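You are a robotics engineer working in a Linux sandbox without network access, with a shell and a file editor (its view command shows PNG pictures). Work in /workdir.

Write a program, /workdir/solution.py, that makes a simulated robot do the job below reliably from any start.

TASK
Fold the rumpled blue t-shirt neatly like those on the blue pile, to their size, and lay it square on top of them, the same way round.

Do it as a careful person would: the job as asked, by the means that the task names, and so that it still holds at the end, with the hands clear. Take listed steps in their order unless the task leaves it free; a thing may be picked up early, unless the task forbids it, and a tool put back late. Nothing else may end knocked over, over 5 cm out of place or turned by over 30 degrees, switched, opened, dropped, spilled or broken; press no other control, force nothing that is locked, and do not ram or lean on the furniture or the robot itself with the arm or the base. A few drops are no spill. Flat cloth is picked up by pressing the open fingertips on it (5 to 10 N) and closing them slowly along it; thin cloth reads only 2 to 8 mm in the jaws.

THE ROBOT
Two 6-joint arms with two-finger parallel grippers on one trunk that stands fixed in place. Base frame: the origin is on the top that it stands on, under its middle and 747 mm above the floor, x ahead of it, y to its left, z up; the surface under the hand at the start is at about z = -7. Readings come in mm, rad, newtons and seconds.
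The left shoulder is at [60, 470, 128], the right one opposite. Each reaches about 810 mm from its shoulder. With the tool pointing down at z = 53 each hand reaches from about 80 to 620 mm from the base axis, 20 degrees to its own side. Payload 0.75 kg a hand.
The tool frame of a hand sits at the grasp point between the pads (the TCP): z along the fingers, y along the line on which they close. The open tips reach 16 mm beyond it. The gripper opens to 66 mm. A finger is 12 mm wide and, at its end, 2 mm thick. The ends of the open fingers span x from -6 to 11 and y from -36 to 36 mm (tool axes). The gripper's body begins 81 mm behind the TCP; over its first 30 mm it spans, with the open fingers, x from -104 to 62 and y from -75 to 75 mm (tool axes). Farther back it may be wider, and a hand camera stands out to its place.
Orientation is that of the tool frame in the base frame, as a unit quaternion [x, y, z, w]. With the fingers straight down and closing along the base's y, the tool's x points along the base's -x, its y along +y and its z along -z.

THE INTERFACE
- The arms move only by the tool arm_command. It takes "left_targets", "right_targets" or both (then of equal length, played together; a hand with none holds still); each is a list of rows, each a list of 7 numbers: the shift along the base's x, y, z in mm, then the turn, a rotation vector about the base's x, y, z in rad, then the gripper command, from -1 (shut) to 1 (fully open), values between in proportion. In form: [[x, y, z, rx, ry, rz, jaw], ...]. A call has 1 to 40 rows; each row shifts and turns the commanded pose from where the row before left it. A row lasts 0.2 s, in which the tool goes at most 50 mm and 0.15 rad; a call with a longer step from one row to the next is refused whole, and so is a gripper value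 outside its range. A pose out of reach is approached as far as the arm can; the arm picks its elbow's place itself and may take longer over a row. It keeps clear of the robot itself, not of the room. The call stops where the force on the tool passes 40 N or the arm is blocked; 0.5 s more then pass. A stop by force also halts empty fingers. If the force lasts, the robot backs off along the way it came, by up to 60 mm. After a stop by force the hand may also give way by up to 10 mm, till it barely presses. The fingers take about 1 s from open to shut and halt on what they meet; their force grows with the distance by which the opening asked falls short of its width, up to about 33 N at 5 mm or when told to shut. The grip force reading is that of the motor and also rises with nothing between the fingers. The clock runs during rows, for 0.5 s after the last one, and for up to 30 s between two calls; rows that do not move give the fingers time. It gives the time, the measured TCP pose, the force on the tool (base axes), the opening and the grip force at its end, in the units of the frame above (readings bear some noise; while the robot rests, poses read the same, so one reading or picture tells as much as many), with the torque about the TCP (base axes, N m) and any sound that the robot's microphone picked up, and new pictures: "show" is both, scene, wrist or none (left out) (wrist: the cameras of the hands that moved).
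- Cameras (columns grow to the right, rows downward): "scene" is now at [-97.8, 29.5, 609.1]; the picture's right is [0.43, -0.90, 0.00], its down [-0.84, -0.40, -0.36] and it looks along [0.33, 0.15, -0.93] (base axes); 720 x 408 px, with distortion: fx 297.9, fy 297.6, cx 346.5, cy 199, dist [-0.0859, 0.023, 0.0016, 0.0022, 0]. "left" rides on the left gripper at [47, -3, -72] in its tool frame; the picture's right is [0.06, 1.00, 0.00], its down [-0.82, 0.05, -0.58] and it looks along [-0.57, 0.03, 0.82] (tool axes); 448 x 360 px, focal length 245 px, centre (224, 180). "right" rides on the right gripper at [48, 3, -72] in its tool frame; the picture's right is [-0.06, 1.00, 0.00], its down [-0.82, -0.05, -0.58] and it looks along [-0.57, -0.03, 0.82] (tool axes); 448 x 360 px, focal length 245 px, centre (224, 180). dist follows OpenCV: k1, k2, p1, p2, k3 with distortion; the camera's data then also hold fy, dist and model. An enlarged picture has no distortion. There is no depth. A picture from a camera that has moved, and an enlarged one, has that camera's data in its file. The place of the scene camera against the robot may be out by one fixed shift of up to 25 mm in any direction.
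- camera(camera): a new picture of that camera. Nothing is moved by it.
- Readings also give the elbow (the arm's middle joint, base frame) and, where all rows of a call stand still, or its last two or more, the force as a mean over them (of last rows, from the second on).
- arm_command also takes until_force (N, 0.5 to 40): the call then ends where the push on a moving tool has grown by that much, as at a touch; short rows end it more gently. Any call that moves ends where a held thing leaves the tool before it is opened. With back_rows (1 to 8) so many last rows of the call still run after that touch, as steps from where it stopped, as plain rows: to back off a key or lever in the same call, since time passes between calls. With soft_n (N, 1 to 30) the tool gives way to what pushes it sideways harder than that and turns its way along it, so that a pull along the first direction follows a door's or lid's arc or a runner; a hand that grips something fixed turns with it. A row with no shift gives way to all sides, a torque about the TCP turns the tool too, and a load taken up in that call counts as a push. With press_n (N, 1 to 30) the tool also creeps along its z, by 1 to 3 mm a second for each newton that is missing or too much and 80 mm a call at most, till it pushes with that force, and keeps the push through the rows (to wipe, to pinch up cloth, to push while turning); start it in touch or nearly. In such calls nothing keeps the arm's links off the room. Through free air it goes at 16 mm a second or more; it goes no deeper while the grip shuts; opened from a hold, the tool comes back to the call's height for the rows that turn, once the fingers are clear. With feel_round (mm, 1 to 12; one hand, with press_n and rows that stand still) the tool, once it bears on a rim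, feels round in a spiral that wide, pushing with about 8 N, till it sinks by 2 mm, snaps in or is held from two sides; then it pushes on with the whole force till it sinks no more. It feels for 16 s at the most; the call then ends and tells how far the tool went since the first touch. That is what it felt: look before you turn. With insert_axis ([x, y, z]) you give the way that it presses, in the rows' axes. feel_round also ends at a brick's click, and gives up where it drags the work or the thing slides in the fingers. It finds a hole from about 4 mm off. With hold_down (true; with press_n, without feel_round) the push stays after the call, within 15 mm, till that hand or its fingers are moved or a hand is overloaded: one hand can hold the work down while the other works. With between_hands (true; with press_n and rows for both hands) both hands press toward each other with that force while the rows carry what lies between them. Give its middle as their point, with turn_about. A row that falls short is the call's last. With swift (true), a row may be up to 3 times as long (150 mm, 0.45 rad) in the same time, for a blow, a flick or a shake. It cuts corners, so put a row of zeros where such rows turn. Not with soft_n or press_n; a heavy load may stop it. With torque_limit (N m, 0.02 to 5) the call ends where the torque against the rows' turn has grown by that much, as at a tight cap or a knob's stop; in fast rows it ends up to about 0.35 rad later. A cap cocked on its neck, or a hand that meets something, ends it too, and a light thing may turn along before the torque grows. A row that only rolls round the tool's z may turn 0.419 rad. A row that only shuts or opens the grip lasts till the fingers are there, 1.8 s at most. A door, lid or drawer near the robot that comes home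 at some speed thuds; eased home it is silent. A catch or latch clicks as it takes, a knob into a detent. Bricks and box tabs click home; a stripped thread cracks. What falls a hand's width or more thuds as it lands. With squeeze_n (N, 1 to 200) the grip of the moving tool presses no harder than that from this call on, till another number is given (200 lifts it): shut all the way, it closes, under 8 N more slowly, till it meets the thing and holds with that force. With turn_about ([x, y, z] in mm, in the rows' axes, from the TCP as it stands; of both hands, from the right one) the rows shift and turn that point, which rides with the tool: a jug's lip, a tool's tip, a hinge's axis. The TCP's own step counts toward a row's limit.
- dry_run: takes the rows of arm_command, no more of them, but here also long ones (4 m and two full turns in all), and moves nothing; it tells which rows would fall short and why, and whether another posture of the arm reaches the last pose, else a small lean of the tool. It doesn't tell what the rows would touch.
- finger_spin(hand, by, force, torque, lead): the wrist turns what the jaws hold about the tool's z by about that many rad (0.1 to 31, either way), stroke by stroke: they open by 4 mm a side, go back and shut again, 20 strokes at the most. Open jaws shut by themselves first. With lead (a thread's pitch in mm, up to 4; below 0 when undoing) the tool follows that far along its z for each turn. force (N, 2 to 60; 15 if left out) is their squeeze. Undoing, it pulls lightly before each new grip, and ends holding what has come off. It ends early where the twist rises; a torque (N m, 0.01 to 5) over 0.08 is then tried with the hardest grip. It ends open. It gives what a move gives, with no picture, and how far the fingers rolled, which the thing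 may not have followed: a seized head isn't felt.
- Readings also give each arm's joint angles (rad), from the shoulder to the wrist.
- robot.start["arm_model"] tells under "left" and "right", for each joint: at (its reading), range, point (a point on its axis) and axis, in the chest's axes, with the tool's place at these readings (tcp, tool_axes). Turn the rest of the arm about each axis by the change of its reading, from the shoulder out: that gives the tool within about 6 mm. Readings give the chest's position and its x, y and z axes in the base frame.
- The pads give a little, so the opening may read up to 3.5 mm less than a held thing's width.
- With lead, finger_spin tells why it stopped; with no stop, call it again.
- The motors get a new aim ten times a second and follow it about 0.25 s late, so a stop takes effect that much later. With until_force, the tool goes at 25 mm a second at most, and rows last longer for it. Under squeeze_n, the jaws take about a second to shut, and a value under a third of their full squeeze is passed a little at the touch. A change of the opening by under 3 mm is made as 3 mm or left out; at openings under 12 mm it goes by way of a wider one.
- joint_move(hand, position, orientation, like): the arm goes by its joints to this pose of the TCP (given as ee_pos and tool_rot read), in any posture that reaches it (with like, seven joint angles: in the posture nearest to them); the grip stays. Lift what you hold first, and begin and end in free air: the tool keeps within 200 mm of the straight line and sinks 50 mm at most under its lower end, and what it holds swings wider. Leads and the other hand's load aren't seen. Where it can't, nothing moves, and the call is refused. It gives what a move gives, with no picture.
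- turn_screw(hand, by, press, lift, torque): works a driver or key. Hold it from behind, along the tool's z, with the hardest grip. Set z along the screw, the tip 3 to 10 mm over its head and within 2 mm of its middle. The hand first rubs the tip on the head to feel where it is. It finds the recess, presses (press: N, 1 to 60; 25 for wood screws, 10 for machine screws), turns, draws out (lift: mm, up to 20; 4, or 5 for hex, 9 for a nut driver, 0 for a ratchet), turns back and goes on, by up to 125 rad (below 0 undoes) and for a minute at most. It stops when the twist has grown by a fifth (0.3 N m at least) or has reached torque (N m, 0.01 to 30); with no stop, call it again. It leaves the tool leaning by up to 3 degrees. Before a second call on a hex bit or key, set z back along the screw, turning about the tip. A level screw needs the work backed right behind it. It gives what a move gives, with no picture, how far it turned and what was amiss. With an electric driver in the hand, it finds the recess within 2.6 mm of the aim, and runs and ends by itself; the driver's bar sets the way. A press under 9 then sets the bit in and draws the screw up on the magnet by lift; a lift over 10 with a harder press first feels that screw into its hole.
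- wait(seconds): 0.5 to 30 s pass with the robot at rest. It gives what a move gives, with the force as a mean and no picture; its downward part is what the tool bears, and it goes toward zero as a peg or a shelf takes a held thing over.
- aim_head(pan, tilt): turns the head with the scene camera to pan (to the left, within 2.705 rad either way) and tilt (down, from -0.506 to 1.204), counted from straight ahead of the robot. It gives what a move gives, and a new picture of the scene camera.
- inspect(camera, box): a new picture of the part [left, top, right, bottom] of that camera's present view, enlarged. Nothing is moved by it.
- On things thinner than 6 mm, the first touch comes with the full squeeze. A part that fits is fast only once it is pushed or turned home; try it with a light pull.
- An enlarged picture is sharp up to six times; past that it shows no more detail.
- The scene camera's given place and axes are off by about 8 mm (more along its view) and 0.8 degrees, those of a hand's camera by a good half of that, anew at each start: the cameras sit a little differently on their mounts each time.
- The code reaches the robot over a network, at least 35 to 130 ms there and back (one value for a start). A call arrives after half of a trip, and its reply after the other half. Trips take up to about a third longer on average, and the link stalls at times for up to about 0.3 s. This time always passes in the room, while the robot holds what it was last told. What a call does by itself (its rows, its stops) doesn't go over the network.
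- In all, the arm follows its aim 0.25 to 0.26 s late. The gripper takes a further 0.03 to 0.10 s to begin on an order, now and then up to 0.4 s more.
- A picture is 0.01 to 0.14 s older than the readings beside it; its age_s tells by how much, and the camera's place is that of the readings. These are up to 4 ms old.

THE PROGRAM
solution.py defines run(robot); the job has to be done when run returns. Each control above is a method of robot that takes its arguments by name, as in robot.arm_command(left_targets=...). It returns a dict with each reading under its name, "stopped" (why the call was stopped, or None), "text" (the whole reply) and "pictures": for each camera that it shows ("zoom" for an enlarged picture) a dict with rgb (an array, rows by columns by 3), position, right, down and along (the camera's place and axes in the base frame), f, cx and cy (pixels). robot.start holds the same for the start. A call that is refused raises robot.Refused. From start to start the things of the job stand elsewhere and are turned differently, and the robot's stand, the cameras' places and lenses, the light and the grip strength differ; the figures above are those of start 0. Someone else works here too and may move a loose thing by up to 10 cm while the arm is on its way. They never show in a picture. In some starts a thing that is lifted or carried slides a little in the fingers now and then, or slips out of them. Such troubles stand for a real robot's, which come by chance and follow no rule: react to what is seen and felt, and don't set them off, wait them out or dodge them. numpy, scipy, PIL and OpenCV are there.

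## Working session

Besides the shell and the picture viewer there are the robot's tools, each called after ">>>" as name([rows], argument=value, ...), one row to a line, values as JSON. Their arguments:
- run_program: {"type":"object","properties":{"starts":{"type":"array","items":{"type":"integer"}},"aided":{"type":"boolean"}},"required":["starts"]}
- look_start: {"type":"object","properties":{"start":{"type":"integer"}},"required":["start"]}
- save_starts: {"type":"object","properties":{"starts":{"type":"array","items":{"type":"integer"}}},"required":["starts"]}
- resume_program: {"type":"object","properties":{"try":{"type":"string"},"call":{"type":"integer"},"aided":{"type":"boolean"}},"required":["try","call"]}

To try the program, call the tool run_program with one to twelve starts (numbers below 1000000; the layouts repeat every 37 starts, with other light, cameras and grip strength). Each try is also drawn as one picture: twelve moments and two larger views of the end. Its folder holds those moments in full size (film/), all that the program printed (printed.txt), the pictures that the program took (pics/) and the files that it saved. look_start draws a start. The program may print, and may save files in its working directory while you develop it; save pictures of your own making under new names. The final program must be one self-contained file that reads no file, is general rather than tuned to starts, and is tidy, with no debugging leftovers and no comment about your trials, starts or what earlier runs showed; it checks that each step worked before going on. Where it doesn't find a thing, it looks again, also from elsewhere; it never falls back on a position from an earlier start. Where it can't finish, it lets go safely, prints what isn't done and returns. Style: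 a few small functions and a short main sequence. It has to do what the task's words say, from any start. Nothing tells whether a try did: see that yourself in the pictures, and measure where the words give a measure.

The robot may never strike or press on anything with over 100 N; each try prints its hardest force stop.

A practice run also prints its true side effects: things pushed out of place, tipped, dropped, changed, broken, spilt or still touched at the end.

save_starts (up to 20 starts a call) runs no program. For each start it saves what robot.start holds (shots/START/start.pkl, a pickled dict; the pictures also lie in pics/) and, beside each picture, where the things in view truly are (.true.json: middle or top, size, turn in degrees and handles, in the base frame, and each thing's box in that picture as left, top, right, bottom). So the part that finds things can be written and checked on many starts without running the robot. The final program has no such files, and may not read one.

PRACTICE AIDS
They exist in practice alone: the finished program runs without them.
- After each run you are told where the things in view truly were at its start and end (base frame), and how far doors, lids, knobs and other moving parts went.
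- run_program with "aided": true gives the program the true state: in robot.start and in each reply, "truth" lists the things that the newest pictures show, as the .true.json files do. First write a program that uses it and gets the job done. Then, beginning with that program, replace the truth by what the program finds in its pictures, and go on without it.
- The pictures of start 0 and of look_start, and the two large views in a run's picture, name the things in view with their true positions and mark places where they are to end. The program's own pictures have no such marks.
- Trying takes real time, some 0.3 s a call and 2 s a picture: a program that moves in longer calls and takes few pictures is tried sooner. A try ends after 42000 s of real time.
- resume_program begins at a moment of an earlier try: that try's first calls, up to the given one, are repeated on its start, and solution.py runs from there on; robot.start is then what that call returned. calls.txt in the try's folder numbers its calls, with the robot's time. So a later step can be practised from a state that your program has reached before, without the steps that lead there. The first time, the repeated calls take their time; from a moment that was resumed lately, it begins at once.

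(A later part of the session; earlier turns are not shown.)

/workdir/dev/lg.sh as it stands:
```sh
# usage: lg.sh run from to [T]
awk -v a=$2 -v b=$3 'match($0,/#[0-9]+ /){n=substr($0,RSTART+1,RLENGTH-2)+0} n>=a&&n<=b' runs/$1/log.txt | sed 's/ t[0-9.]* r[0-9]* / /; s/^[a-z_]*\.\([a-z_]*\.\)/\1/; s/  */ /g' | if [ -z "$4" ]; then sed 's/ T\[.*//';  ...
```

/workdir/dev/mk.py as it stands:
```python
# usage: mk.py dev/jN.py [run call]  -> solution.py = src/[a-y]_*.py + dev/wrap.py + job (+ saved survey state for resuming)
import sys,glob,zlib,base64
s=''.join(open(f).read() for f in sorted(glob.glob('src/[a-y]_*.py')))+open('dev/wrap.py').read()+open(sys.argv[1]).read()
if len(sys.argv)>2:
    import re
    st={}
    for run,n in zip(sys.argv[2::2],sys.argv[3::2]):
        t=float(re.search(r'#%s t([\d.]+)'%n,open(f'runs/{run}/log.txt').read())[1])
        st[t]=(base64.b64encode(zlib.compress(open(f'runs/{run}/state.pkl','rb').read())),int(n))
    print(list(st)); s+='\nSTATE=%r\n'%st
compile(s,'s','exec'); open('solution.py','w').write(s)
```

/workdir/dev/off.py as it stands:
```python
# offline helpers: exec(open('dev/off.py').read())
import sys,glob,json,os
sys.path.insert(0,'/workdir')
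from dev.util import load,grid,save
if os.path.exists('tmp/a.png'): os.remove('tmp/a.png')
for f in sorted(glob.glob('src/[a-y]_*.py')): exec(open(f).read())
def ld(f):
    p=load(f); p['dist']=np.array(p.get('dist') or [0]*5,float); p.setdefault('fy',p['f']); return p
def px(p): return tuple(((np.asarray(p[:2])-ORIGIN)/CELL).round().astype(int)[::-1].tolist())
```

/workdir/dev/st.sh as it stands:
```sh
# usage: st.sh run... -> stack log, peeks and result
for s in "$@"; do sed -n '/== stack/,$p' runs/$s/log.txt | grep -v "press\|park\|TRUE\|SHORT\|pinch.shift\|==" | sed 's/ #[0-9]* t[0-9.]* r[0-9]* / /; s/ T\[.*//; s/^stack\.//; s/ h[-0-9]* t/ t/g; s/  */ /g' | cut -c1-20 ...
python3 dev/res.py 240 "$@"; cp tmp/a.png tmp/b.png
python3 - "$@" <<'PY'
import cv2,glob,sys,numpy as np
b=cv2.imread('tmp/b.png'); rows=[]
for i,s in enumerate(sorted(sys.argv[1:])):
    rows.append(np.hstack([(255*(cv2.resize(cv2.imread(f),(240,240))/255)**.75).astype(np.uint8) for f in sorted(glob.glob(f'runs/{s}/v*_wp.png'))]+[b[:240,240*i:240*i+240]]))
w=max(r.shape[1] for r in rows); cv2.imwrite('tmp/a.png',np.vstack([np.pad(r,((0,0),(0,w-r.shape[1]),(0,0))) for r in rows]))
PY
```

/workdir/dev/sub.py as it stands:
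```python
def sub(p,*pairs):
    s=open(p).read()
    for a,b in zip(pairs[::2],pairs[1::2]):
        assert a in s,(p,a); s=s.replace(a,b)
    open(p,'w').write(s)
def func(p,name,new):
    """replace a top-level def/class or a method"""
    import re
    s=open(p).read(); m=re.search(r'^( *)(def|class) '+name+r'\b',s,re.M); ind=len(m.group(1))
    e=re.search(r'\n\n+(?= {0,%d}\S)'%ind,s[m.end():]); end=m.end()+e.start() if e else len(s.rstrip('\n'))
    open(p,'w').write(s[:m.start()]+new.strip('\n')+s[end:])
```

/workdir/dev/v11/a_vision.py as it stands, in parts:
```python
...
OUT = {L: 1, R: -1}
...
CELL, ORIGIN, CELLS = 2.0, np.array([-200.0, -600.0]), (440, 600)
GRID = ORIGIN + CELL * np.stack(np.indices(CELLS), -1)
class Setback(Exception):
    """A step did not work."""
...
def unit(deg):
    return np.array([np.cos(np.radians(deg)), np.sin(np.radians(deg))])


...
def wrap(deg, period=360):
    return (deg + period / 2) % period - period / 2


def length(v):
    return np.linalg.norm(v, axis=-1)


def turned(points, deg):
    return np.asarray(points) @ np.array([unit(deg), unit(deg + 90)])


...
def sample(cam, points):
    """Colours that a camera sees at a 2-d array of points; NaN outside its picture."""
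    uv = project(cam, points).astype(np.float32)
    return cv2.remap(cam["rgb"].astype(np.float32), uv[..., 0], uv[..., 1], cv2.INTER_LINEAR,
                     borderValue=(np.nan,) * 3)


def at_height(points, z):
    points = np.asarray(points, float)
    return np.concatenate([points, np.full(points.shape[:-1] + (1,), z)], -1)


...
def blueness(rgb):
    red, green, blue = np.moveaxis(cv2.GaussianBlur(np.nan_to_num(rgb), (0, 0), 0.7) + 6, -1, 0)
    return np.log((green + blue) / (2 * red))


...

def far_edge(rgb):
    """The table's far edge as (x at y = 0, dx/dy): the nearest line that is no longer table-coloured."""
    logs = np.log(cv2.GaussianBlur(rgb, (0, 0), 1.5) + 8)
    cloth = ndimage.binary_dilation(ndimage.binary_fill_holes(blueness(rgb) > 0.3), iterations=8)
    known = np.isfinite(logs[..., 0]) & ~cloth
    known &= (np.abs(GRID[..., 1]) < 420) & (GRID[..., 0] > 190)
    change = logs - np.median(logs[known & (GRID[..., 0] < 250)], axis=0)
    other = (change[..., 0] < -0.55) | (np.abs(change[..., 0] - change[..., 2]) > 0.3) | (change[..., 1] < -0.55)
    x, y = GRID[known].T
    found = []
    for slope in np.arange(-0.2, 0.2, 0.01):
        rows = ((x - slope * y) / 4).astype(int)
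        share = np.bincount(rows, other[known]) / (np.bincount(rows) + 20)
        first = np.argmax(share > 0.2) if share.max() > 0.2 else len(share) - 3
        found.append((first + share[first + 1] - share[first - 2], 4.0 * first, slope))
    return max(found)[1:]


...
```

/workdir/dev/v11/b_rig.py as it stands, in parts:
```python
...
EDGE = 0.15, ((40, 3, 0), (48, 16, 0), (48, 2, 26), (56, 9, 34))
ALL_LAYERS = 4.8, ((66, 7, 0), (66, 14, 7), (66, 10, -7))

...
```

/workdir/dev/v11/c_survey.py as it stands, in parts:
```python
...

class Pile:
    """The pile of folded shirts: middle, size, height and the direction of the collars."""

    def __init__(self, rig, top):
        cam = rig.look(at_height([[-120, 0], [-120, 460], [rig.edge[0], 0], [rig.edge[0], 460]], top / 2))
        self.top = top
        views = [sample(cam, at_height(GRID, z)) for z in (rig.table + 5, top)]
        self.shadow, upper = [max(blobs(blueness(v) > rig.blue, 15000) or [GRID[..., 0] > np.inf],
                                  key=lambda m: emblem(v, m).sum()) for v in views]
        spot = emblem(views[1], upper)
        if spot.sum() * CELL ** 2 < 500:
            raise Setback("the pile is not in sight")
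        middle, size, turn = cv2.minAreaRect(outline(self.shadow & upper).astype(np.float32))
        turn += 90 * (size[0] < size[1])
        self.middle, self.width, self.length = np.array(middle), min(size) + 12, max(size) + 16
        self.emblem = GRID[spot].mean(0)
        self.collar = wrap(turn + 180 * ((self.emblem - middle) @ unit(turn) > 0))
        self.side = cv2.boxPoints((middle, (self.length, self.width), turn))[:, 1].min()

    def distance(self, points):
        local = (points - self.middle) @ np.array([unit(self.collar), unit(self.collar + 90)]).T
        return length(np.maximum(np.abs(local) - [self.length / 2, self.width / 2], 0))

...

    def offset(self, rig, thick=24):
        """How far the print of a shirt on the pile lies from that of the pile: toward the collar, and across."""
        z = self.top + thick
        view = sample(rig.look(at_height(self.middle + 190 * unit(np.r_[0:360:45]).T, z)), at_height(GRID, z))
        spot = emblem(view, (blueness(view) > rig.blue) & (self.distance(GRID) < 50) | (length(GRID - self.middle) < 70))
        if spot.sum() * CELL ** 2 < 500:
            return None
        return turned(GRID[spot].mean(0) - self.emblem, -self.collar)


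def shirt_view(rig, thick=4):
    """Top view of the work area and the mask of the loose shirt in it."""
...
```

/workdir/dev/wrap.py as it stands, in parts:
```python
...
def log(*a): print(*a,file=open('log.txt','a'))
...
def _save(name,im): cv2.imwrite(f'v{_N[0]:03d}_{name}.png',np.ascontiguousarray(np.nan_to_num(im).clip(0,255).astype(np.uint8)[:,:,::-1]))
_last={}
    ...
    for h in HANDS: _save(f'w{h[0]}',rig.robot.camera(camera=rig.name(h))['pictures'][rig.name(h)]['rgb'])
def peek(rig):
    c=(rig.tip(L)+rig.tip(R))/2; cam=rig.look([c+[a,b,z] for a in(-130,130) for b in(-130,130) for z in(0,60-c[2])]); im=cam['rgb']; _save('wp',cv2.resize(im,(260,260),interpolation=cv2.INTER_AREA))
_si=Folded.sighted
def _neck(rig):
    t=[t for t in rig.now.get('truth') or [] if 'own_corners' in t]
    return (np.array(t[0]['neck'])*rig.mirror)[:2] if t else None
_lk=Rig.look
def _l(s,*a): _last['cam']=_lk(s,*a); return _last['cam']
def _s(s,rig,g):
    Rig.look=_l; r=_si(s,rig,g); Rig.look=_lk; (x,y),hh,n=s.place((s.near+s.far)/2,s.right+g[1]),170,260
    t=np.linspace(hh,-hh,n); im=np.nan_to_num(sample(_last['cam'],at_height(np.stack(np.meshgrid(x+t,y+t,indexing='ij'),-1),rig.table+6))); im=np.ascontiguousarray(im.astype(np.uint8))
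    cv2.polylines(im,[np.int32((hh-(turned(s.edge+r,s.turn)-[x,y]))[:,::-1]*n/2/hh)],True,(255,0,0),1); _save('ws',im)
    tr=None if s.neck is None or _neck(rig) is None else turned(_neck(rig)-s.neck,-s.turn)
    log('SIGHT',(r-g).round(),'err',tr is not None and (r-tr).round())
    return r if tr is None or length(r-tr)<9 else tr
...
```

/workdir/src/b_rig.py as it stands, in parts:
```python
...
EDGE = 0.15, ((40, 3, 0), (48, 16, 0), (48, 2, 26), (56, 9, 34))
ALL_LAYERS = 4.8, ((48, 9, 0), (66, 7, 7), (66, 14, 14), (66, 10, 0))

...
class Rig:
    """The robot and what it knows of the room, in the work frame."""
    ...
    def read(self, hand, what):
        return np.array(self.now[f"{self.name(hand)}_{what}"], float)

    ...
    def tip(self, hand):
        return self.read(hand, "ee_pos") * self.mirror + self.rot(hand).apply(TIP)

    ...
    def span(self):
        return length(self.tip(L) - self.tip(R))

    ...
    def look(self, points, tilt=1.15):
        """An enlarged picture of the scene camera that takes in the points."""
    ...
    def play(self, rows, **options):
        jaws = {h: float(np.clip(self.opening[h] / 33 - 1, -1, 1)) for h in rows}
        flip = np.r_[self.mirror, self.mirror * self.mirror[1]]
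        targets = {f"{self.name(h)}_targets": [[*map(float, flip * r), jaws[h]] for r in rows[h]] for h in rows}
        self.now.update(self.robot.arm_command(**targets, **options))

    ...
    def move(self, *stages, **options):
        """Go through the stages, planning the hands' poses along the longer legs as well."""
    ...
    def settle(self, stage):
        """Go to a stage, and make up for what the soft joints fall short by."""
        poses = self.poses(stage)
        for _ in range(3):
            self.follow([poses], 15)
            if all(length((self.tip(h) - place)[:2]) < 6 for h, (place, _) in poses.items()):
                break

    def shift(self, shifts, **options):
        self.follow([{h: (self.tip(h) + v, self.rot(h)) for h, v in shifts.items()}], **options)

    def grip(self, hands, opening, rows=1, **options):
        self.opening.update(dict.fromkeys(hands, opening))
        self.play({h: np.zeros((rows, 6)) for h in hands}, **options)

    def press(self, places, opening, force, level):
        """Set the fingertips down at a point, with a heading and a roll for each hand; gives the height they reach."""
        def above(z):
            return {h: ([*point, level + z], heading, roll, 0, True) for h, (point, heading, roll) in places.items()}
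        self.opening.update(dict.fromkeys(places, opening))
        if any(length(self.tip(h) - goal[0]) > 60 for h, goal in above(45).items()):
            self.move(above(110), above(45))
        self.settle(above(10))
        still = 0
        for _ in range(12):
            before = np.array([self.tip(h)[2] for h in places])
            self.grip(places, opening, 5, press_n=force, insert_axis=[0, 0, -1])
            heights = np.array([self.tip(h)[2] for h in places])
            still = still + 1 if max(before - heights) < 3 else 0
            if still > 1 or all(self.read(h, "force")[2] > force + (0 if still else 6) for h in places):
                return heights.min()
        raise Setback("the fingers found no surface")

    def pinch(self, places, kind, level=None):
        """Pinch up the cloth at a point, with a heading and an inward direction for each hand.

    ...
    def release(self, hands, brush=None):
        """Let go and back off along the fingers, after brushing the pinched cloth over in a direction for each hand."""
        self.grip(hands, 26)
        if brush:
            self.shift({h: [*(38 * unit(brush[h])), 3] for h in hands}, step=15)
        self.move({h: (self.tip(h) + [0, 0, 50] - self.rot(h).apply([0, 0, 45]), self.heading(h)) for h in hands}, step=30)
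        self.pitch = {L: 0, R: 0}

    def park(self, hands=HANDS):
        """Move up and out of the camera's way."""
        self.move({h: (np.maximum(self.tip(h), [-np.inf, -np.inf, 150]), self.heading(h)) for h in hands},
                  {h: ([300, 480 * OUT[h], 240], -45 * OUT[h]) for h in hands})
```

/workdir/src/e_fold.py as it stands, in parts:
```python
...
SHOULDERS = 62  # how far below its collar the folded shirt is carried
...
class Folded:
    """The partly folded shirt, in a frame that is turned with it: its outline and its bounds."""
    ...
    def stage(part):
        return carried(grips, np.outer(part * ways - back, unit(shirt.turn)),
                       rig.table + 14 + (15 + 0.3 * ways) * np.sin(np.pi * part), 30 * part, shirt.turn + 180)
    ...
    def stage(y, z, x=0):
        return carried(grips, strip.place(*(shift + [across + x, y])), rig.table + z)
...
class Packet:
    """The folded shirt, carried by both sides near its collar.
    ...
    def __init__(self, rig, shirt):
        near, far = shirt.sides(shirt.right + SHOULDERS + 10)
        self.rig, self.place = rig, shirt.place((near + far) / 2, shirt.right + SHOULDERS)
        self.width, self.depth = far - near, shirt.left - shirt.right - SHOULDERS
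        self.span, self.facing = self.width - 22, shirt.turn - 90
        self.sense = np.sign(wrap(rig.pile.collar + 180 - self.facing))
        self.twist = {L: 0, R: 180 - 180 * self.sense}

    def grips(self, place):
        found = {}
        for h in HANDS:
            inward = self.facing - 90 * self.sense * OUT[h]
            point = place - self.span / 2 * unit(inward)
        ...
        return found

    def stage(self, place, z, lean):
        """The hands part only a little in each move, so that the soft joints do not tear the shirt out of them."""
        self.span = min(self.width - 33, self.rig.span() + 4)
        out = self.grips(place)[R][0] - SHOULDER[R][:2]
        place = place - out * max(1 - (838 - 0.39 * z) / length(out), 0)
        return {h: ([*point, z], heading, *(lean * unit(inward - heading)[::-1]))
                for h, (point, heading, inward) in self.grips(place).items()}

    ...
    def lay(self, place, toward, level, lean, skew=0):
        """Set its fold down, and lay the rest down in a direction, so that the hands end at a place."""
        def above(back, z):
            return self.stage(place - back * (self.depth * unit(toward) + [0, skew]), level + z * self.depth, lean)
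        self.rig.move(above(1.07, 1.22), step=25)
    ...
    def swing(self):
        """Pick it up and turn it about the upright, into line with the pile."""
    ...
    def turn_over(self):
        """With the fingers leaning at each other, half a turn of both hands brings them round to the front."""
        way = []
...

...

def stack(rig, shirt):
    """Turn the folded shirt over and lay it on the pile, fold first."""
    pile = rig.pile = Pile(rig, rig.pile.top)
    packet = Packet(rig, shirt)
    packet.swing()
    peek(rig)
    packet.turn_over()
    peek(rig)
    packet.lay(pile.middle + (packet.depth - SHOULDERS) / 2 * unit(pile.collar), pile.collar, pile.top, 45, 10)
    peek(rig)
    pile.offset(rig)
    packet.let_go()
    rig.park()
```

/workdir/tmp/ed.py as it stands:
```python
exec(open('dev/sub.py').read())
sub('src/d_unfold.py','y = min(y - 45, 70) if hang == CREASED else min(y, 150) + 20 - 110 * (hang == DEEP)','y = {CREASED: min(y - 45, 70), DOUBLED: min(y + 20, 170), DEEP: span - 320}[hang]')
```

View /workdir/tmp/a.png

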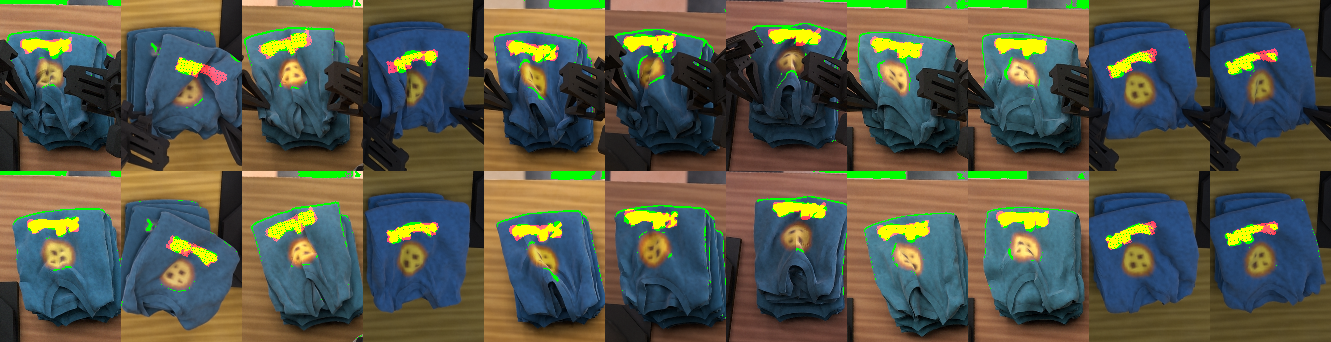

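```bash
cd /workdir && python3 - <<'E'
exec(open('dev/sub.py').read())
sub('src/b_rig.py',"((48, 9, 0), (66, 7, 7), (66, 14, 14), (66, 10, 0))","((66, 7, 0), (66, 14, 7), (66, 10, -7))")
sub('src/a_vision.py','''def far_edge(rgb):''','''def lettering(rgb, least_blue):
    """Votes for the white lettering: 1 on it, -1 on cloth and table, 0 on the dark grippers."""
    blue, rgb = blueness(rgb), np.nan_to_num(rgb)
    cloth = blue > least_blue
    bright = rgb > np.percentile(rgb[cloth][:, 2], 70)
    return np.float32(np.select([cloth, blue > -0.2], [-1, bright[..., 2]], -1 * bright[..., 0]))


def best_fit(votes, points, turns):
    """The mean vote, the place and the turn at which a figure of points fits a top view best."""
    found, size = [], int(length(points).max() / CELL) + 1
    for turn in turns:
        stencil = np.zeros((2 * size + 1, 2 * size + 1), np.float32)
        np.add.at(stencil, tuple(np.round(turned(points, turn) / CELL + size).astype(int).T), 1 / len(points))
        score = cv2.filter2D(votes, -1, stencil, borderType=cv2.BORDER_CONSTANT)
        found.append((score.max(), *GRID.reshape(-1, 2)[score.argmax()], turn))
    return max(found)


def far_edge(rgb):''')
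sub('src/c_survey.py','''        self.emblem = GRID[spot].mean(0)
        self.collar = wrap(turn + 180 * ((self.emblem - middle) @ unit(turn) > 0))
''','''        self.collar = wrap(turn + 180 * ((GRID[spot].mean(0) - middle) @ unit(turn) > 0))
        white = turned(GRID[lettering(views[1], rig.blue) > 0] - middle, -self.collar) - LETTERS
        self.letters = white[(np.abs(white) < [24, 62]).all(1)]
''','''class Pile:''','''LETTERS = np.array([-77, 0])  # the lettering's place on a folded shirt, from its middle toward its collar


class Pile:''')
func('src/c_survey.py','offset','''
    def offset(self, rig, thick=24):
        """How the lettering of a shirt on the pile lies against that of the pile: toward the collar, across, turned."""
        z = self.top + thick
        view = sample(rig.look(at_height(self.middle + 190 * unit(np.r_[0:360:45]).T, z)), at_height(GRID, z))
        votes = cv2.GaussianBlur(lettering(view, rig.blue), (0, 0), 1) - (self.distance(GRID) > 30)
        match, *place, turn = best_fit(votes, self.letters, self.collar + np.r_[-30:31:2])
        if match < 0.15:
            return None
        return np.r_[turned(place - self.middle, -self.collar) - LETTERS, turn - self.collar]
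''')
sub('src/e_fold.py',"self.width - 22, shirt.turn - 90","self.width - 32, shirt.turn - 90","min(self.width - 33, self.rig.span() + 4)","min(self.width - 42, self.rig.span() + 6)")
func('src/e_fold.py','let_go','''
    def align(self):
        """Draw it into place on the pile. It is only pulled, as pushing would crease it."""
        rig, pile = self.rig, self.rig.pile
        for part in (0.5, 0.7, 1):
            offset = pile.offset(rig)
            peek(rig)
            if offset is None:
                raise Setback("the shirt did not come down flat on the pile")
            along, across, turn = offset - [(self.depth + SHOULDERS - pile.length) / 2 + 3, -4, 0]
            turn = np.clip(0.3 * (across - turn), -9, 9)
            self.facing += turn
            self.place = self.place + max(-part * along, abs(turn) - 4) * unit(pile.collar)
            rig.settle(self.stage(self.place, pile.top + 26, 45))
        pile.offset(rig)
        peek(rig)

    def smooth(self):
        """Press the chest down on both sides and stroke it flat."""
        rig, out = self.rig, unit(self.facing + 90 * self.sense)
        self.span = 90
        rig.press({h: (p, heading, 22 * unit(inward - heading)[1]) for h, (p, heading, inward) in self.grips(self.place).items()},
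                  12, 2, rig.pile.top + 24)
        peek(rig)
        for _ in range(3):
            rig.play({h: [[*(5 * OUT[h] * out), 0, 0, 0, 0]] * 3 for h in HANDS}, press_n=2, insert_axis=[0, 0, -1])
            peek(rig)
        rig.shift(dict.fromkeys(HANDS, [0, 0, 60]))
''')
func('src/e_fold.py','stack','''
def stack(rig, shirt):
    """Turn the folded shirt over and lay it on the pile, fold first."""
    pile = rig.pile = Pile(rig, rig.pile.top)
    packet = Packet(rig, shirt)
    packet.swing()
    packet.turn_over()
    packet.lay(pile.middle + ((packet.depth - SHOULDERS) / 2 - 24) * unit(pile.collar), pile.collar, pile.top, 45, 8)
    packet.align()
    rig.release(HANDS)
    packet.smooth()
    rig.park()
''')
sub('src/e_fold.py',"+ [0, skew])","+ [0, skew * self.sense])")
sub('dev/st.sh',"(240,240)","(180,180)","res.py 240","res.py 180","b[:240,240*i:240*i+240]","b[:180,180*i:180*i+180]",'grep -v "press\\|','grep -v "pinch.press\\|press.move\\|')
func('dev/wrap.py','peek','def peek(rig):\n    pass') if 0 else None
s=open('dev/wrap.py').read()
i=s.index('def peek'); j=s.index('_si=')
s=s[:i]+'''def peek(rig):
    P=rig.pile; t=np.linspace(-150,150,240); g=at_height(P.middle+turned(np.stack(np.meshgrid(t,t,indexing='ij'),-1),P.collar),P.top+20)
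    if _last.get('t')!=rig.now['time']: rig.look(g[::239,::239])
    im=np.ascontiguousarray(np.nan_to_num(sample(_last['cam'],g)).astype(np.uint8)); cv2.rectangle(im,(44,28),(196,212),(255,0,0),1); _save('wp',im)
'''+s[j:]
s=s.replace("def _l(s,*a): _last['cam']=_lk(s,*a); return _last['cam']\n","def _l(s,*a): _last.update(cam=_lk(s,*a),t=s.now['time']); return _last['cam']\nRig.look=_l\n").replace("Rig.look=_l; r=_si(s,rig,g); Rig.look=_lk;","r=_si(s,rig,g);")
open('dev/wrap.py','w').write(s)
E
cat > dev/j5.py <<'E'
def job(rig):
    log('== stack'); stack(rig,Folded(rig,16)); rig.pile.offset(rig)
E
cat dev/fake.py; python3 dev/mk.py dev/j5.py 048_start62 103 048_start46 113
```

```text
# kinematic smoke test of the motion code: python3 dev/fake.py [pilex piley collar E]
exec(open('dev/off.py').read())
import pickle
a=[float(v) for v in sys.argv[1:5] if v!='-q'] or [176,163,186,420]
POSES=[]
class Fake:
    def __init__(s):
        s.start={'time':0,'stopped':None}
        for h in HANDS: s.start.update({h+'_ee_pos':np.array([300,480*OUT[h],240.]),h+'_tool_rot':[0,1,0,0],h+'_finger_gap':40,h+'_force':[0,0,20]})
        s.n=dict(s.start)
    def arm_command(s,**k):
        out=[]
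        for h in HANDS:
            rows=k.get(h+'_targets') or []
            for r in rows:
                assert length(r[:3])<=50 and length(r[3:6])<=.15,r
                s.n[h+'_ee_pos']=s.n[h+'_ee_pos']+r[:3]; s.n[h+'_tool_rot']=(Rotation.from_rotvec(r[3:6])*Rotation.from_quat(s.n[h+'_tool_rot'])).as_quat(); s.n[h+'_finger_gap']=max(33*(r[6]+1),5)
            n=len(rows) or 0
        return dict(s.n)
rig=Rig(Fake()); rig.edge=(a[3],0.0)
P=Pile.__new__(Pile); P.__dict__=dict(top=58,middle=np.array(a[:2]),width=189,length=229,collar=wrap(a[2]),side=a[1]-100,shadow=GRID[...,0]>1e9); rig.pile=P
Pile.offset=lambda *k:None
Pile=lambda *k:P
_poses=Rig.poses
def poses(s,stage):
    r=_poses(s,stage); POSES.append(r); t=[]
    for h,(p,q) in r.items():
        z=q.apply([0,0,1]); o=s.options(h,*stage[h]); i=np.argmin((o[0]*q.inv()).magnitude())
        e=(q*DOWN.inv()).as_euler('ZXY',degrees=True)
        t.append(f"{h[0]} {p.round().astype(int).tolist()} h{e[0]:.0f} r{e[1]:.0f} p{-e[2]:.0f} c{o[1][i]:.0f}")
    if '-q' not in sys.argv: print('  ',' | '.join(t))
    return r
Rig.poses=poses
def poly(pts):
    m=np.zeros(CELLS,np.uint8); cv2.fillPoly(m,[np.int32([px(p) for p in pts])],1); return m>0
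M=[]
Folded.sighted=lambda s,rig,g:np.array(g)
wr=peek=lambda *a:0
def shirt_view(rig,*k): return None,(M.pop(0) if len(M)>1 else M[0])
X=min(a[3]-18,372); Y=min(a[1]-95-55,70)+20
def rect(x0,x1,y0,y1): return poly([[x0,y0],[x1,y0],[x1,y1],[x0,y1]])
M[:]=[poly([[X-95+min(u,95),Y-v] for u,v in RIM]),rect(X-170,X,Y-418,Y)]
print('fold_side'); fold_side(rig)
F=min(P.side-30,70); BITE=30
M[:]=[rect(X-170,X,Y-418,Y),rect(X-177,X-7,F-220,F)]
print('fold_half'); p=fold_half(rig)
print('stack'); stack(rig,p)
print('lay'); rig.opening={L:0,R:0}
for sp,hg in ((370,CORNERED),): lay_out(rig,sp,hg)
take_tip=lambda *a:0; print('trail'); trail(rig,L)
[214.9, 223.8]
```

```bash
cd /workdir && sed -i 's/Pile.offset=lambda \*k:None/Pile.offset=lambda *k:np.array([-12.,-8,2])/' dev/fake.py && python3 dev/fake.py 160 220 0 600 | sed -n '/^stack/,/^[a-z]/p' | sed -n 17,32p; python3 dev/fake.py 115 225 180 360 | sed -n '/^stack/,/^[a-z]/p' | sed -n 17,32p
```

```text
   l [127, 189, 248] h0 r-45 p21 c0 | r [127, 59, 248] h-0 r45 p-0 c0
   l [15, 294, 251] h-0 r-40 p36 c8 | r [15, 164, 251] h-0 r45 p-0 c0
   l [15, 294, 205] h0 r-35 p30 c10 | r [15, 164, 205] h-0 r45 p-0 c0
   l [70, 291, 188] h0 r-25 p39 c39 | r [70, 161, 188] h-0 r45 p-0 c0
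   l [113, 289, 158] h-0 r-25 p-0 c40 | r [113, 159, 158] h-0 r45 p-0 c0
   l [149, 287, 118] h0 r-30 p3 c24 | r [149, 157, 118] h-0 r45 p-0 c0
   l [184, 285, 80] h0 r-40 p3 c9 | r [184, 155, 80] h-0 r45 p-0 c0
   l [191, 285, 84] h-2 r-40 p6 c7 | r [187, 155, 84] h-2 r45 p0 c0
   l [201, 285, 84] h-4 r-40 p12 c3 | r [193, 155, 84] h-4 r45 p-0 c0
   l [213, 285, 84] h-5 r-45 p12 c2 | r [201, 155, 84] h-5 r45 p-0 c0
   l [207, 317, 165] h-5 r0 p21 c0 | r [198, 124, 166] h-5 r25 p-0 c47
   l [211, 265, 192] h-5 r-22 p-0 c0 | r [203, 175, 192] h-5 r22 p21 c1830
   l [211, 265, 127] h-5 r-22 p-0 c0 | r [203, 175, 127] h-5 r22 p18 c1002
   l [211, 265, 92] h-5 r-22 p-0 c0 | r [203, 175, 92] h-5 r22 p15 c626
   l [216, 310, 152] h-5 r0 p-0 c0 | r [199, 130, 152] h-5 r25 p-0 c47
   l [237, 352, 174] h-15 r0 p-0 c0 | r [224, -22, 174] h7 r0 p-0 c0
   l [250, 185, 248] h-180 r45 p21 c0 | r [250, 51, 248] h180 r-45 p-0 c0
   l [260, 283, 251] h-180 r35 p18 c8 | r [260, 149, 251] h180 r-50 p-0 c2
   l [260, 283, 205] h-180 r30 p15 c18 | r [260, 149, 205] h180 r-45 p-0 c0
   l [205, 286, 188] h-180 r35 p6 c12 | r [205, 152, 188] h180 r-45 p-0 c0
   l [162, 288, 158] h-180 r35 p9 c11 | r [162, 154, 158] h180 r-45 p-0 c0
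   l [126, 290, 118] h-180 r30 p21 c17 | r [126, 156, 118] h180 r-45 p-0 c0
   l [91, 292, 80] h-180 r25 p30 c32 | r [91, 158, 80] h180 r-45 p-0 c0
   l [88, 292, 84] h178 r25 p30 c33 | r [84, 158, 84] h178 r-45 p3 c0
   l [83, 292, 84] h176 r25 p30 c32 | r [74, 158, 84] h176 r-45 p-6 c1
   l [74, 292, 84] h175 r25 p30 c43 | r [62, 158, 84] h175 r-45 p-6 c1
   l [98, 306, 169] h175 r-0 p21 c0 | r [54, 127, 166] h175 r-20 p12 c34
   l [72, 270, 192] h175 r22 p-0 c0 | r [64, 180, 192] h175 r-22 p15 c1609
   l [72, 270, 127] h175 r22 p-0 c0 | r [64, 180, 127] h175 r-22 p12 c754
   l [72, 270, 92] h175 r22 p6 c1 | r [64, 180, 92] h175 r-22 p12 c368
   l [76, 315, 152] h175 r0 p-0 c0 | r [59, 135, 152] h175 r-25 p-0 c47
   l [121, 348, 170] h-157 r0 p-0 c0 | r [108, 12, 170] h149 r0 p-0 c0
```

```bash
cd /workdir && python3 - <<'E'
exec(open('dev/sub.py').read())
sub('src/b_rig.py','''        self.settle(above(10))
        still = 0
        for _ in range(12):
            before = np.array([self.tip(h)[2] for h in places])
            self.grip(places, opening, 5, press_n=force, insert_axis=[0, 0, -1])
            heights = np.array([self.tip(h)[2] for h in places])
            still = still + 1 if max(before - heights) < 3 else 0
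            if still > 1 or all(self.read(h, "force")[2] > force + (0 if still else 6) for h in places):
''','''        self.settle(above(10))
        return self.touch(places, opening, force)

    def touch(self, hands, opening, force):
        """Sink till the fingertips press on something."""
        still = 0
        for _ in range(12):
            before = np.array([self.tip(h)[2] for h in hands])
            self.grip(hands, opening, 5, press_n=force, insert_axis=[0, 0, -1])
            heights = np.array([self.tip(h)[2] for h in hands])
            still = still + 1 if max(before - heights) < 3 else 0
            if still > 1 or all(self.read(h, "force")[2] > force + (0 if still else 6) for h in hands):
''')
sub('src/e_fold.py','''        self.span = 90
        rig.press({h: (p, heading, 22 * unit(inward - heading)[1]) for h, (p, heading, inward) in self.grips(self.place).items()},
                  12, 2, rig.pile.top + 24)
''','''        self.width, rig.opening = 132, dict.fromkeys(HANDS, 12)
        peek(rig)
        rig.move(self.stage(self.place, rig.pile.top + 65, 38))
        rig.settle(self.stage(self.place, rig.pile.top + 32, 38))
        rig.touch(HANDS, 12, 2)
''')
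E
python3 dev/fake.py 160 220 0 600 | sed -n '/^stack/,/^[a-z]/p' | sed -n 27,30p;python3 dev/mk.py dev/j5.py 048_start62 103 048_start46 113
```

```text
   l [207, 317, 165] h-5 r0 p21 c0 | r [198, 124, 166] h-5 r25 p-0 c47
   l [211, 265, 123] h-5 r-40 p-0 c0 | r [203, 175, 123] h-5 r40 p-0 c0
   l [211, 265, 90] h-5 r-40 p-0 c0 | r [203, 175, 90] h-5 r40 p-0 c0
   l [216, 310, 150] h-5 r0 p-0 c0 | r [199, 130, 150] h-5 r25 p-0 c47
[214.9, 223.8]
```

>>> resume_program(try="048_start46", call=113, aided=true)

```text
start 46: the program ran to its end; ended at 285 s after 41 calls; force stops 0; side effects: none; picture: runs/056_start46/film.png
truly, at the start (base frame, mm): rumpled blue t-shirt middle [225.0, 192.0, 26.0], its own corners (two of the hem, then the upper outer ends) [[241.0, 181.0, 1.0], [223.0, 245.0, 1.0], [210.0, 286.0, 5.0], [271.0, 104.0, 1.0]], the middle of its top edge [254.0, 303.0, 1.0], 23% lying open; folded blue t-shirt middle [160.0, -225.0, 52.0], turned -94.0 degrees; folded blue t-shirt middle [173.0, -226.0, 31.0], turned -92.0 degrees; folded blue t-shirt middle [165.0, -223.0, 10.0], turned -95.0 degrees
truly, at the end (base frame, mm): rumpled blue t-shirt middle [143.0, -222.0, 77.0], its own corners (two of the hem, then the upper outer ends) [[233.0, -166.0, 64.0], [225.0, -278.0, 70.0], [142.0, -214.0, 67.0], [188.0, -245.0, 82.0]], the middle of its top edge [246.0, -205.0, 64.0], 27% lying open; folded blue t-shirt middle [160.0, -225.0, 52.0], turned -93.0 degrees; folded blue t-shirt middle [173.0, -227.0, 31.0], turned -92.0 degrees; folded blue t-shirt middle [165.0, -223.0, 10.0], turned -95.0 degrees
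```

>>> resume_program(try="048_start62", call=103, aided=true)

```text
start 62: the program ran to its end; ended at 274 s after 40 calls; force stops 0; side effects: none; picture: runs/057_start62/film.png
truly, at the start (base frame, mm): rumpled blue t-shirt middle [173.0, -183.0, 22.0], its own corners (two of the hem, then the upper outer ends) [[156.0, -173.0, -3.0], [181.0, -235.0, -2.0], [198.0, -274.0, 2.0], [118.0, -100.0, -3.0]], the middle of its top edge [157.0, -297.0, -2.0], 24% lying open; folded blue t-shirt middle [216.0, 209.0, 48.0], turned 89.0 degrees; folded blue t-shirt middle [203.0, 210.0, 27.0], turned 91.0 degrees; folded blue t-shirt middle [212.0, 207.0, 6.0], turned 88.0 degrees
truly, at the end (base frame, mm): rumpled blue t-shirt middle [202.0, 177.0, 72.0], its own corners (two of the hem, then the upper outer ends) [[117.0, 155.0, 68.0], [118.0, 199.0, 69.0], [198.0, 129.0, 73.0], [176.0, 206.0, 63.0]], the middle of its top edge [95.0, 173.0, 56.0], 25% lying open; folded blue t-shirt middle [212.0, 202.0, 48.0], turned 90.0 degrees; folded blue t-shirt middle [201.0, 205.0, 27.0], turned 91.0 degrees; folded blue t-shirt middle [210.0, 204.0, 6.0], turned 89.0 degrees
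```

```bash
cd /workdir; bash dev/st.sh 056_start46 057_start62 | grep -v "lay.move\|turn_over\|swing.move" | cut -c1-170
```

```text
FOLDED turn 0.0 near,far,right,left [ 194. 384. -146. 78.] size 190 224 0.91
press.touch.grip |l [208,-84,11] t23 F[-1,3,10] g65.5 |r [365,-82,4] t5 F[3,3,14] g65.9 
swing.pinch.grip |l [219,-83,12] t23 F[2,4,8] g8.8 |r [358,-76,4] t6 F[-4,0,13] g8.1 
lay.settle |l [179,290,86] t35 F[0,-12,6] g8.1 |r [182,149,84] t45 F[-3,8,0] g6.8 
lay.settle |l [181,290,84] t35 F[0,-12,6] g7.9 |r [187,149,84] t45 F[-5,6,0] g6.8 
OFFSET [ -6. -25. 18.]
align.settle |l [195,292,87] t40 F[1,-12,4] g7.9 |r [190,149,76] t44 F[3,21,-1] g6.8 
align.settle |l [194,292,86] t41 F[3,-12,2] g7.9 |r [185,148,79] t44 F[3,26,-2] g6.8 
OFFSET [ -2. -22. 16.]
align.settle |l [207,290,86] t46 F[-6,-10,0] g7.7 |r [179,150,86] t45 F[3,18,-5] g6.7 
OFFSET [ 1. -12. 6.]
align.settle |l [218,286,90] t49 F[-2,-8,3] g7.7 |r [174,150,87] t45 F[3,8,-5] g6.7 
OFFSET [ 3. -2. -2.]
release.grip |l [221,290,89] t48 F[-2,1,2] g25.7 |r [173,148,85] t44 F[-1,2,-3] g25.7 
release.move |l [215,326,164] t21 F[-2,4,-5] g25.7 |r [159,122,191] t24 F[-4,-16,-6] g25.7 
smooth.move |l [212,261,133] t40 F[2,-2,3] g11.9 |r [183,176,131] t40 F[0,2,4] g11.7 
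smooth.settle |l [208,263,96] t40 F[1,0,5] g11.9 |r [181,177,94] t40 F[1,0,5] g11.7 
smooth.touch.grip |l [209,262,92] t40 F[1,0,5] g11.7 |r [181,177,87] t40 F[1,3,4] g11.5 
smooth.touch.grip |l [208,263,90] t40 F[2,1,4] g11.7 |r [180,178,82] t40 F[1,3,5] g11.5 
smooth.touch.grip |l [208,263,88] t40 F[2,-1,5] g11.7 |r [181,178,81] t40 F[1,3,4] g11.5 
smooth |l [214,275,87] t40 F[1,-3,3] g11.7 |r [177,166,70] t40 F[3,16,5] g10.6 
smooth |l [218,289,84] t40 F[0,-3,4] g11.5 |r [174,152,70] t40 F[4,16,6] g10.6 
smooth |l [223,304,81] t40 F[-1,-2,3] g11.9 |r [169,138,68] t40 F[3,13,5] g10.8 
smooth.shift |l [220,306,131] t41 F[0,-2,-6] g11.9 |r [166,132,103] t38 F[0,0,-6] g11.7 
OFFSET [ 5. -12. -8.]
FOLDED turn -1.5 near,far,right,left [ 185. 359. -134. 87.] size 174 221 0.91
press.touch.grip |l [343,-83,-2] t22 F[4,-2,12] g65.3 |r [198,-78,4] t7 F[0,-1,10] g65.9 
press.touch.grip |l [343,-83,-2] t22 F[1,2,11] g65.3 |r [198,-78,4] t7 F[1,0,13] g65.8 
swing.pinch.grip |l [329,-90,-2] t23 F[-4,-1,10] g7.2 |r [205,-80,3] t8 F[5,-3,6] g7.4 
lay.settle |l [191,276,78] t30 F[6,-14,0] g6.8 |r [198,140,78] t45 F[6,24,1] g7.2 
OFFSET [-32. -22. 0.]
align.settle |l [183,275,79] t30 F[5,-16,-2] g6.8 |r [174,140,78] t45 F[8,24,1] g7.2 
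OFFSET [-16. -6. -8.]
align.settle |l [167,277,79] t30 F[-8,-9,-5] g6.8 |r [160,141,78] t45 F[6,24,0] g7.2 
OFFSET [-2. -6. -8.]
align.settle |l [165,275,81] t31 F[-9,-8,-4] g6.7 |r [157,140,78] t45 F[3,13,-2] g7.2 
OFFSET [ 2. -4. -8.]
release.grip |l [167,278,79] t30 F[-3,1,0] g25.7 |r [155,138,76] t44 F[2,10,0] g26.2 
release.move |l [174,301,167] t21 F[-5,5,-4] g25.7 |r [154,106,168] t22 F[-2,-18,-5] g26.2 
smooth.move |l [166,251,120] t39 F[6,-5,3] g11.8 |r [159,164,102] t38 F[2,15,1] g12.2 
smooth.settle |l [165,253,91] t36 F[1,1,6] g11.8 |r [163,162,84] t40 F[3,16,-1] g12.1 
smooth.touch.grip |l [165,253,86] t36 F[1,1,6] g11.8 |r [163,162,79] t41 F[1,13,3] g12.0 
smooth.touch.grip |l [164,253,83] t36 F[0,0,6] g11.8 |r [164,164,78] t42 F[2,10,8] g11.8 
smooth.touch.grip |l [165,252,80] t36 F[0,0,6] g11.8 |r [164,164,78] t42 F[1,6,5] g11.8 
smooth |l [165,267,74] t35 F[5,-7,0] g11.8 |r [163,152,78] t42 F[2,17,4] g11.2 
smooth |l [165,280,72] t36 F[7,-7,0] g11.8 |r [161,137,78] t42 F[2,15,5] g11.2 
smooth |l [164,282,74] t36 F[5,-6,-1] g11.8 |r [161,132,78] t42 F[2,15,5] g11.2 
smooth.shift |l [162,284,125] t35 F[0,-2,-7] g11.8 |r [160,126,112] t40 F[-1,-1,-5] g12.2 
PILE MOVED 141 stack.smooth.shift [-3. -4. 0. 2.]
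OFFSET [20. 6. 0.]
```

View /workdir/tmp/a.png

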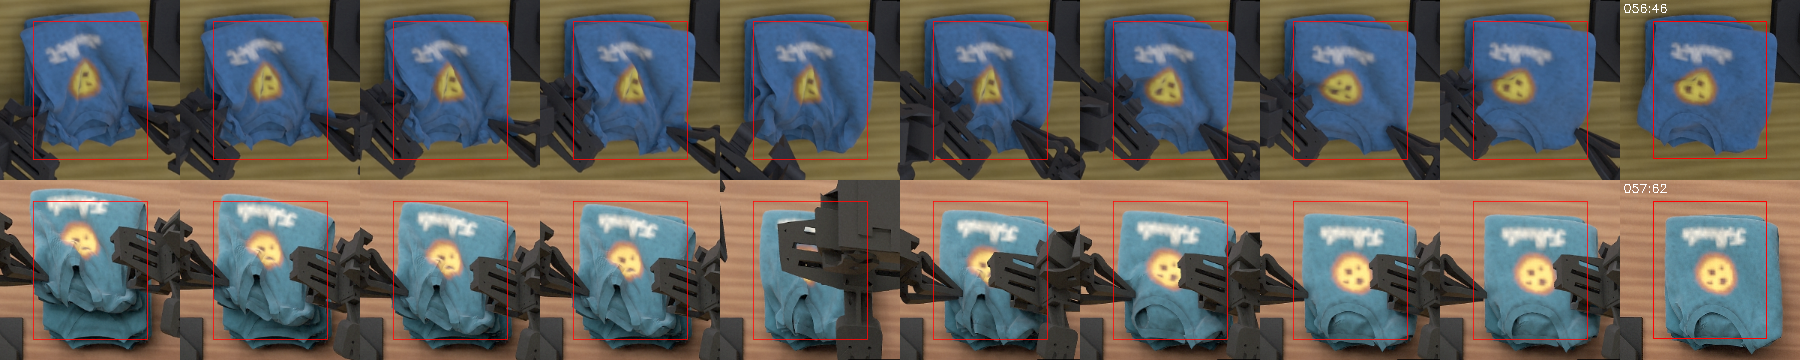

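```bash
cd /workdir; python3 dev/res.py 360 056_start46 057_start62 052_start62; ls runs/057_start62/film | tail -3
```

```text
09_274s.png
10_274s.png
11_274s.png
```

View /workdir/tmp/a.png

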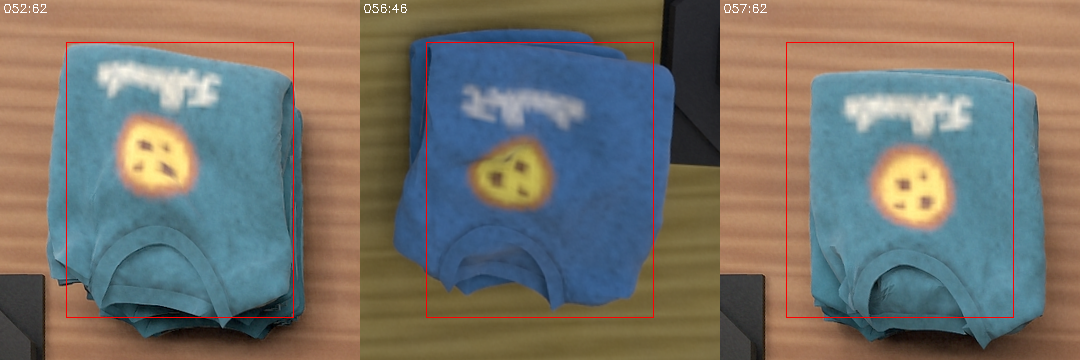

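```bash
cd /workdir && cat dev/sum.sh; for s in 42 43; do grep "^shirt\|HOLD\|SETBACK\|survey \|take_tip.pinch.grip\|FAILED" runs/048_start$s/log.txt | sed 's/ T\[.*//; s/ r[0-9]* / /; s/ F\[[^]]*\]//g; s/  */ /g' | cut -c1-130; ls runs/048_start$s | grep top | tr '\n' ' '; echo; done
```

```text
for d in runs/$1_*; do echo; echo "--- ${d:5} $(grep -o '#[0-9]* t[0-9.]* r[0-9]*' $d/log.txt | tail -1)"; grep -v '^[a-z_.]* #[0-9]* t[0-9.]* r[0-9]*  |' $d/log.txt | grep -v '^OFFSET .\+[01]\. \+-\?[01]\.\|^SHORT.*body\|^==\|^TRUEP\|^survey [-1]' | cut -c1-${2:-150} | sed 's/\.0\([],]\|$\)/\1/g; s/np.float64//g; s/, /,/g; s/  */ /g; s/near,far,right,left.*size//; s/HOLD spots//; s/.right./R/; s/.left./L/; s/FOLDED turn/F/; s/\. / /g; s/\.\]/]/g; s/^shirt \([0-9.]*\) \[.* \([-0-9]*\)\]/\1 a\2/; s/\[\[-*89,20\],\[-*106,382\]\]/TURN/; s/\[\[-*152,0\],\[-*106,382\]\]/F1/; s/\[\[-*152,0\],\[-*253,327\]\]/D/; s/\[\[-*253,327\],\[-*253,327\]\]/S/' | tr '\n' ';'; done; echo
survey 1.0 [ 4.4e+02 -7.0e-02] pile [204. 246.] -176.7 194 231 51.2 table -4.0
take_tip.pinch.grip #18 t26.6 |r [208,-88,-7] h45 t3 g2.9 
take_tip.pinch.grip #31 t54.3 |l [224,-20,-4] h176 t5 g6.0 
shirt 0.89 [310. 112. 238.] 5.0 down 22816.0
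HOLD spots [[-133.0, 28.0], [220.0, 282.0]] -> None
take_tip.pinch.grip #45 t79.5 |l [248,-30,-6] h-79 t3 g1.9 
take_tip.pinch.grip #58 t103.9 |r [180,-177,-7] h148 t4 g2.2 
shirt 0.97 [283. 133. 213.] 3.4 down 62816.0
HOLD spots [[-147.0, 3.0], [89.0, 426.0]] -> None
take_tip.pinch.grip #72 t127.4 |l [164,43,-7] h-102 t3 g0.0 
take_tip.pinch.grip #77 t133.9 |l [165,45,-9] h-101 t16 g0.0 
take_tip.pinch.grip #83 t142.9 |l [191,31,-5] h-101 t4 g2.4 
take_tip.pinch.grip #95 t166.2 |r [158,-138,-7] h146 t5 g2.4 
shirt 0.97 [550. 106. 128.] 2.8 up 66440.0
HOLD spots [[173.0, 49.0], [-226.0, 323.0]] -> ([[152.0, 0.0], [106.0, 382.0]], ['right'])
shirt 0.84 [359. 73. 178.] 15.6 down 67116.0
HOLD spots [[-23.0, -18.0], [-67.0, 356.0]] -> None
take_tip.pinch.grip #120 t220.0 |r [106,-238,-8] h106 t4 g2.4 
take_tip.pinch.grip #133 t250.2 |l [343,17,-3] h172 t4 g2.9 
shirt 0.98 [512. 153. 137.] 3.1 up 73092.0
HOLD spots [[119.0, 34.0], [-237.0, 362.0]] -> ([[152.0, 0.0], [106.0, 382.0]], ['right'])
shirt 0.99 [345. 105. 179.] 3.7 down 76588.0
HOLD spots [[-38.0, 16.0], [-71.0, 390.0]] -> ([[89.0, 20.0], [106.0, 382.0]], ['left', 'right'])
SETBACK the shirt does not lie open
v014_top.png v026_top.png v036_top.png v037_top.png v041_top.png v053_top.png v063_top.png v064_top.png v068_top.png v091_top.png v100_top.png v111_top.png v112_top.png v116_top.png v128_top.png v138_top.png v149_top.png 
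survey 1.0 [ 3.68e+02 -4.00e-02] pile [136. 193.] -176.7 190 231 56.1 table -4.0
take_tip.pinch.grip #16 t24.1 |r [40,-105,-7] h69 t3 g0.0 
take_tip.pinch.grip #21 t31.6 |r [37,-102,2] h69 t32 g1.6 
take_tip.pinch.grip #34 t58.8 |l [226,-8,-3] h167 t4 g3.0 
shirt 0.96 [462. 55. 131.] 3.8 up 70984.0
HOLD spots [[158.0, 26.0], [-229.0, 329.0]] -> ([[152.0, 0.0], [106.0, 382.0]], ['right'])
shirt 0.96 [216. 37. 187.] 5.1 down 98192.0
HOLD spots [[-126.0, 20.0], [-99.0, 392.0]] -> ([[89.0, 20.0], [106.0, 382.0]], ['left', 'right'])
shirt 0.96 [271. 49. 181.] 4.3 up 84356.0
HOLD spots [[-77.0, 15.0], [-80.0, 374.0]] -> ([[89.0, 20.0], [106.0, 382.0]], ['left', 'right'])
shirt 0.89 [284. 44. 180.] 11.2 down 83644.0
HOLD spots [[-64.0, 7.0], [-74.0, 384.0]] -> ([[89.0, 20.0], [106.0, 382.0]], ['left', 'right'])
shirt 0.89 [320. 43. 176.] 11.7 up 71696.0
HOLD spots [[-30.0, 3.0], [-66.0, 379.0]] -> ([[89.0, 20.0], [106.0, 382.0]], ['left', 'right'])
shirt 0.89 [314. 54. 181.] 12.3 down 70616.0
HOLD spots [[-34.0, 22.0], [-44.0, 394.0]] -> ([[89.0, 20.0], [106.0, 382.0]], ['left', 'right'])
SETBACK the shirt does not lie open
v012_top.png v029_top.png v039_top.png v050_top.png v062_top.png v073_top.png v085_top.png v097_top.png 
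```

```bash
cd /workdir && cat dev/tops.py | head -20; python3 dev/tops.py 6 0.62 048_start43:0:140 048_start42:0:140
```

```text
# usage: tops.py ncols scale run:slice ...  e.g. 030_start38:-8:   (cropped top views) -> tmp/a.png
import sys,glob,os
sys.path.insert(0,'/workdir')
from dev.util import *
if os.path.exists('tmp/a.png'): os.remove('tmp/a.png')
ims=[]; s=float(sys.argv[2])
for a in sys.argv[3:]:
    r,*sl=a.split(':')
    for d in sorted(glob.glob('runs/'+r)):
      for f in sorted(glob.glob(d+'/v*top.png'))[slice(*[int(x) if x else None for x in sl or ['']])]:
        im=np.ascontiguousarray(cv2.imread(f)[20:280,70:390,::-1]); im=cv2.resize(im,None,fx=s,fy=s,interpolation=cv2.INTER_AREA if s<1 else cv2.INTER_CUBIC)
        cv2.putText(im,f[5:-8].replace('_start',':'),(3,12),0,0.4,(255,255,255),1); ims.append(im)
save('tmp/a.png',grid(ims,int(sys.argv[1])))
```

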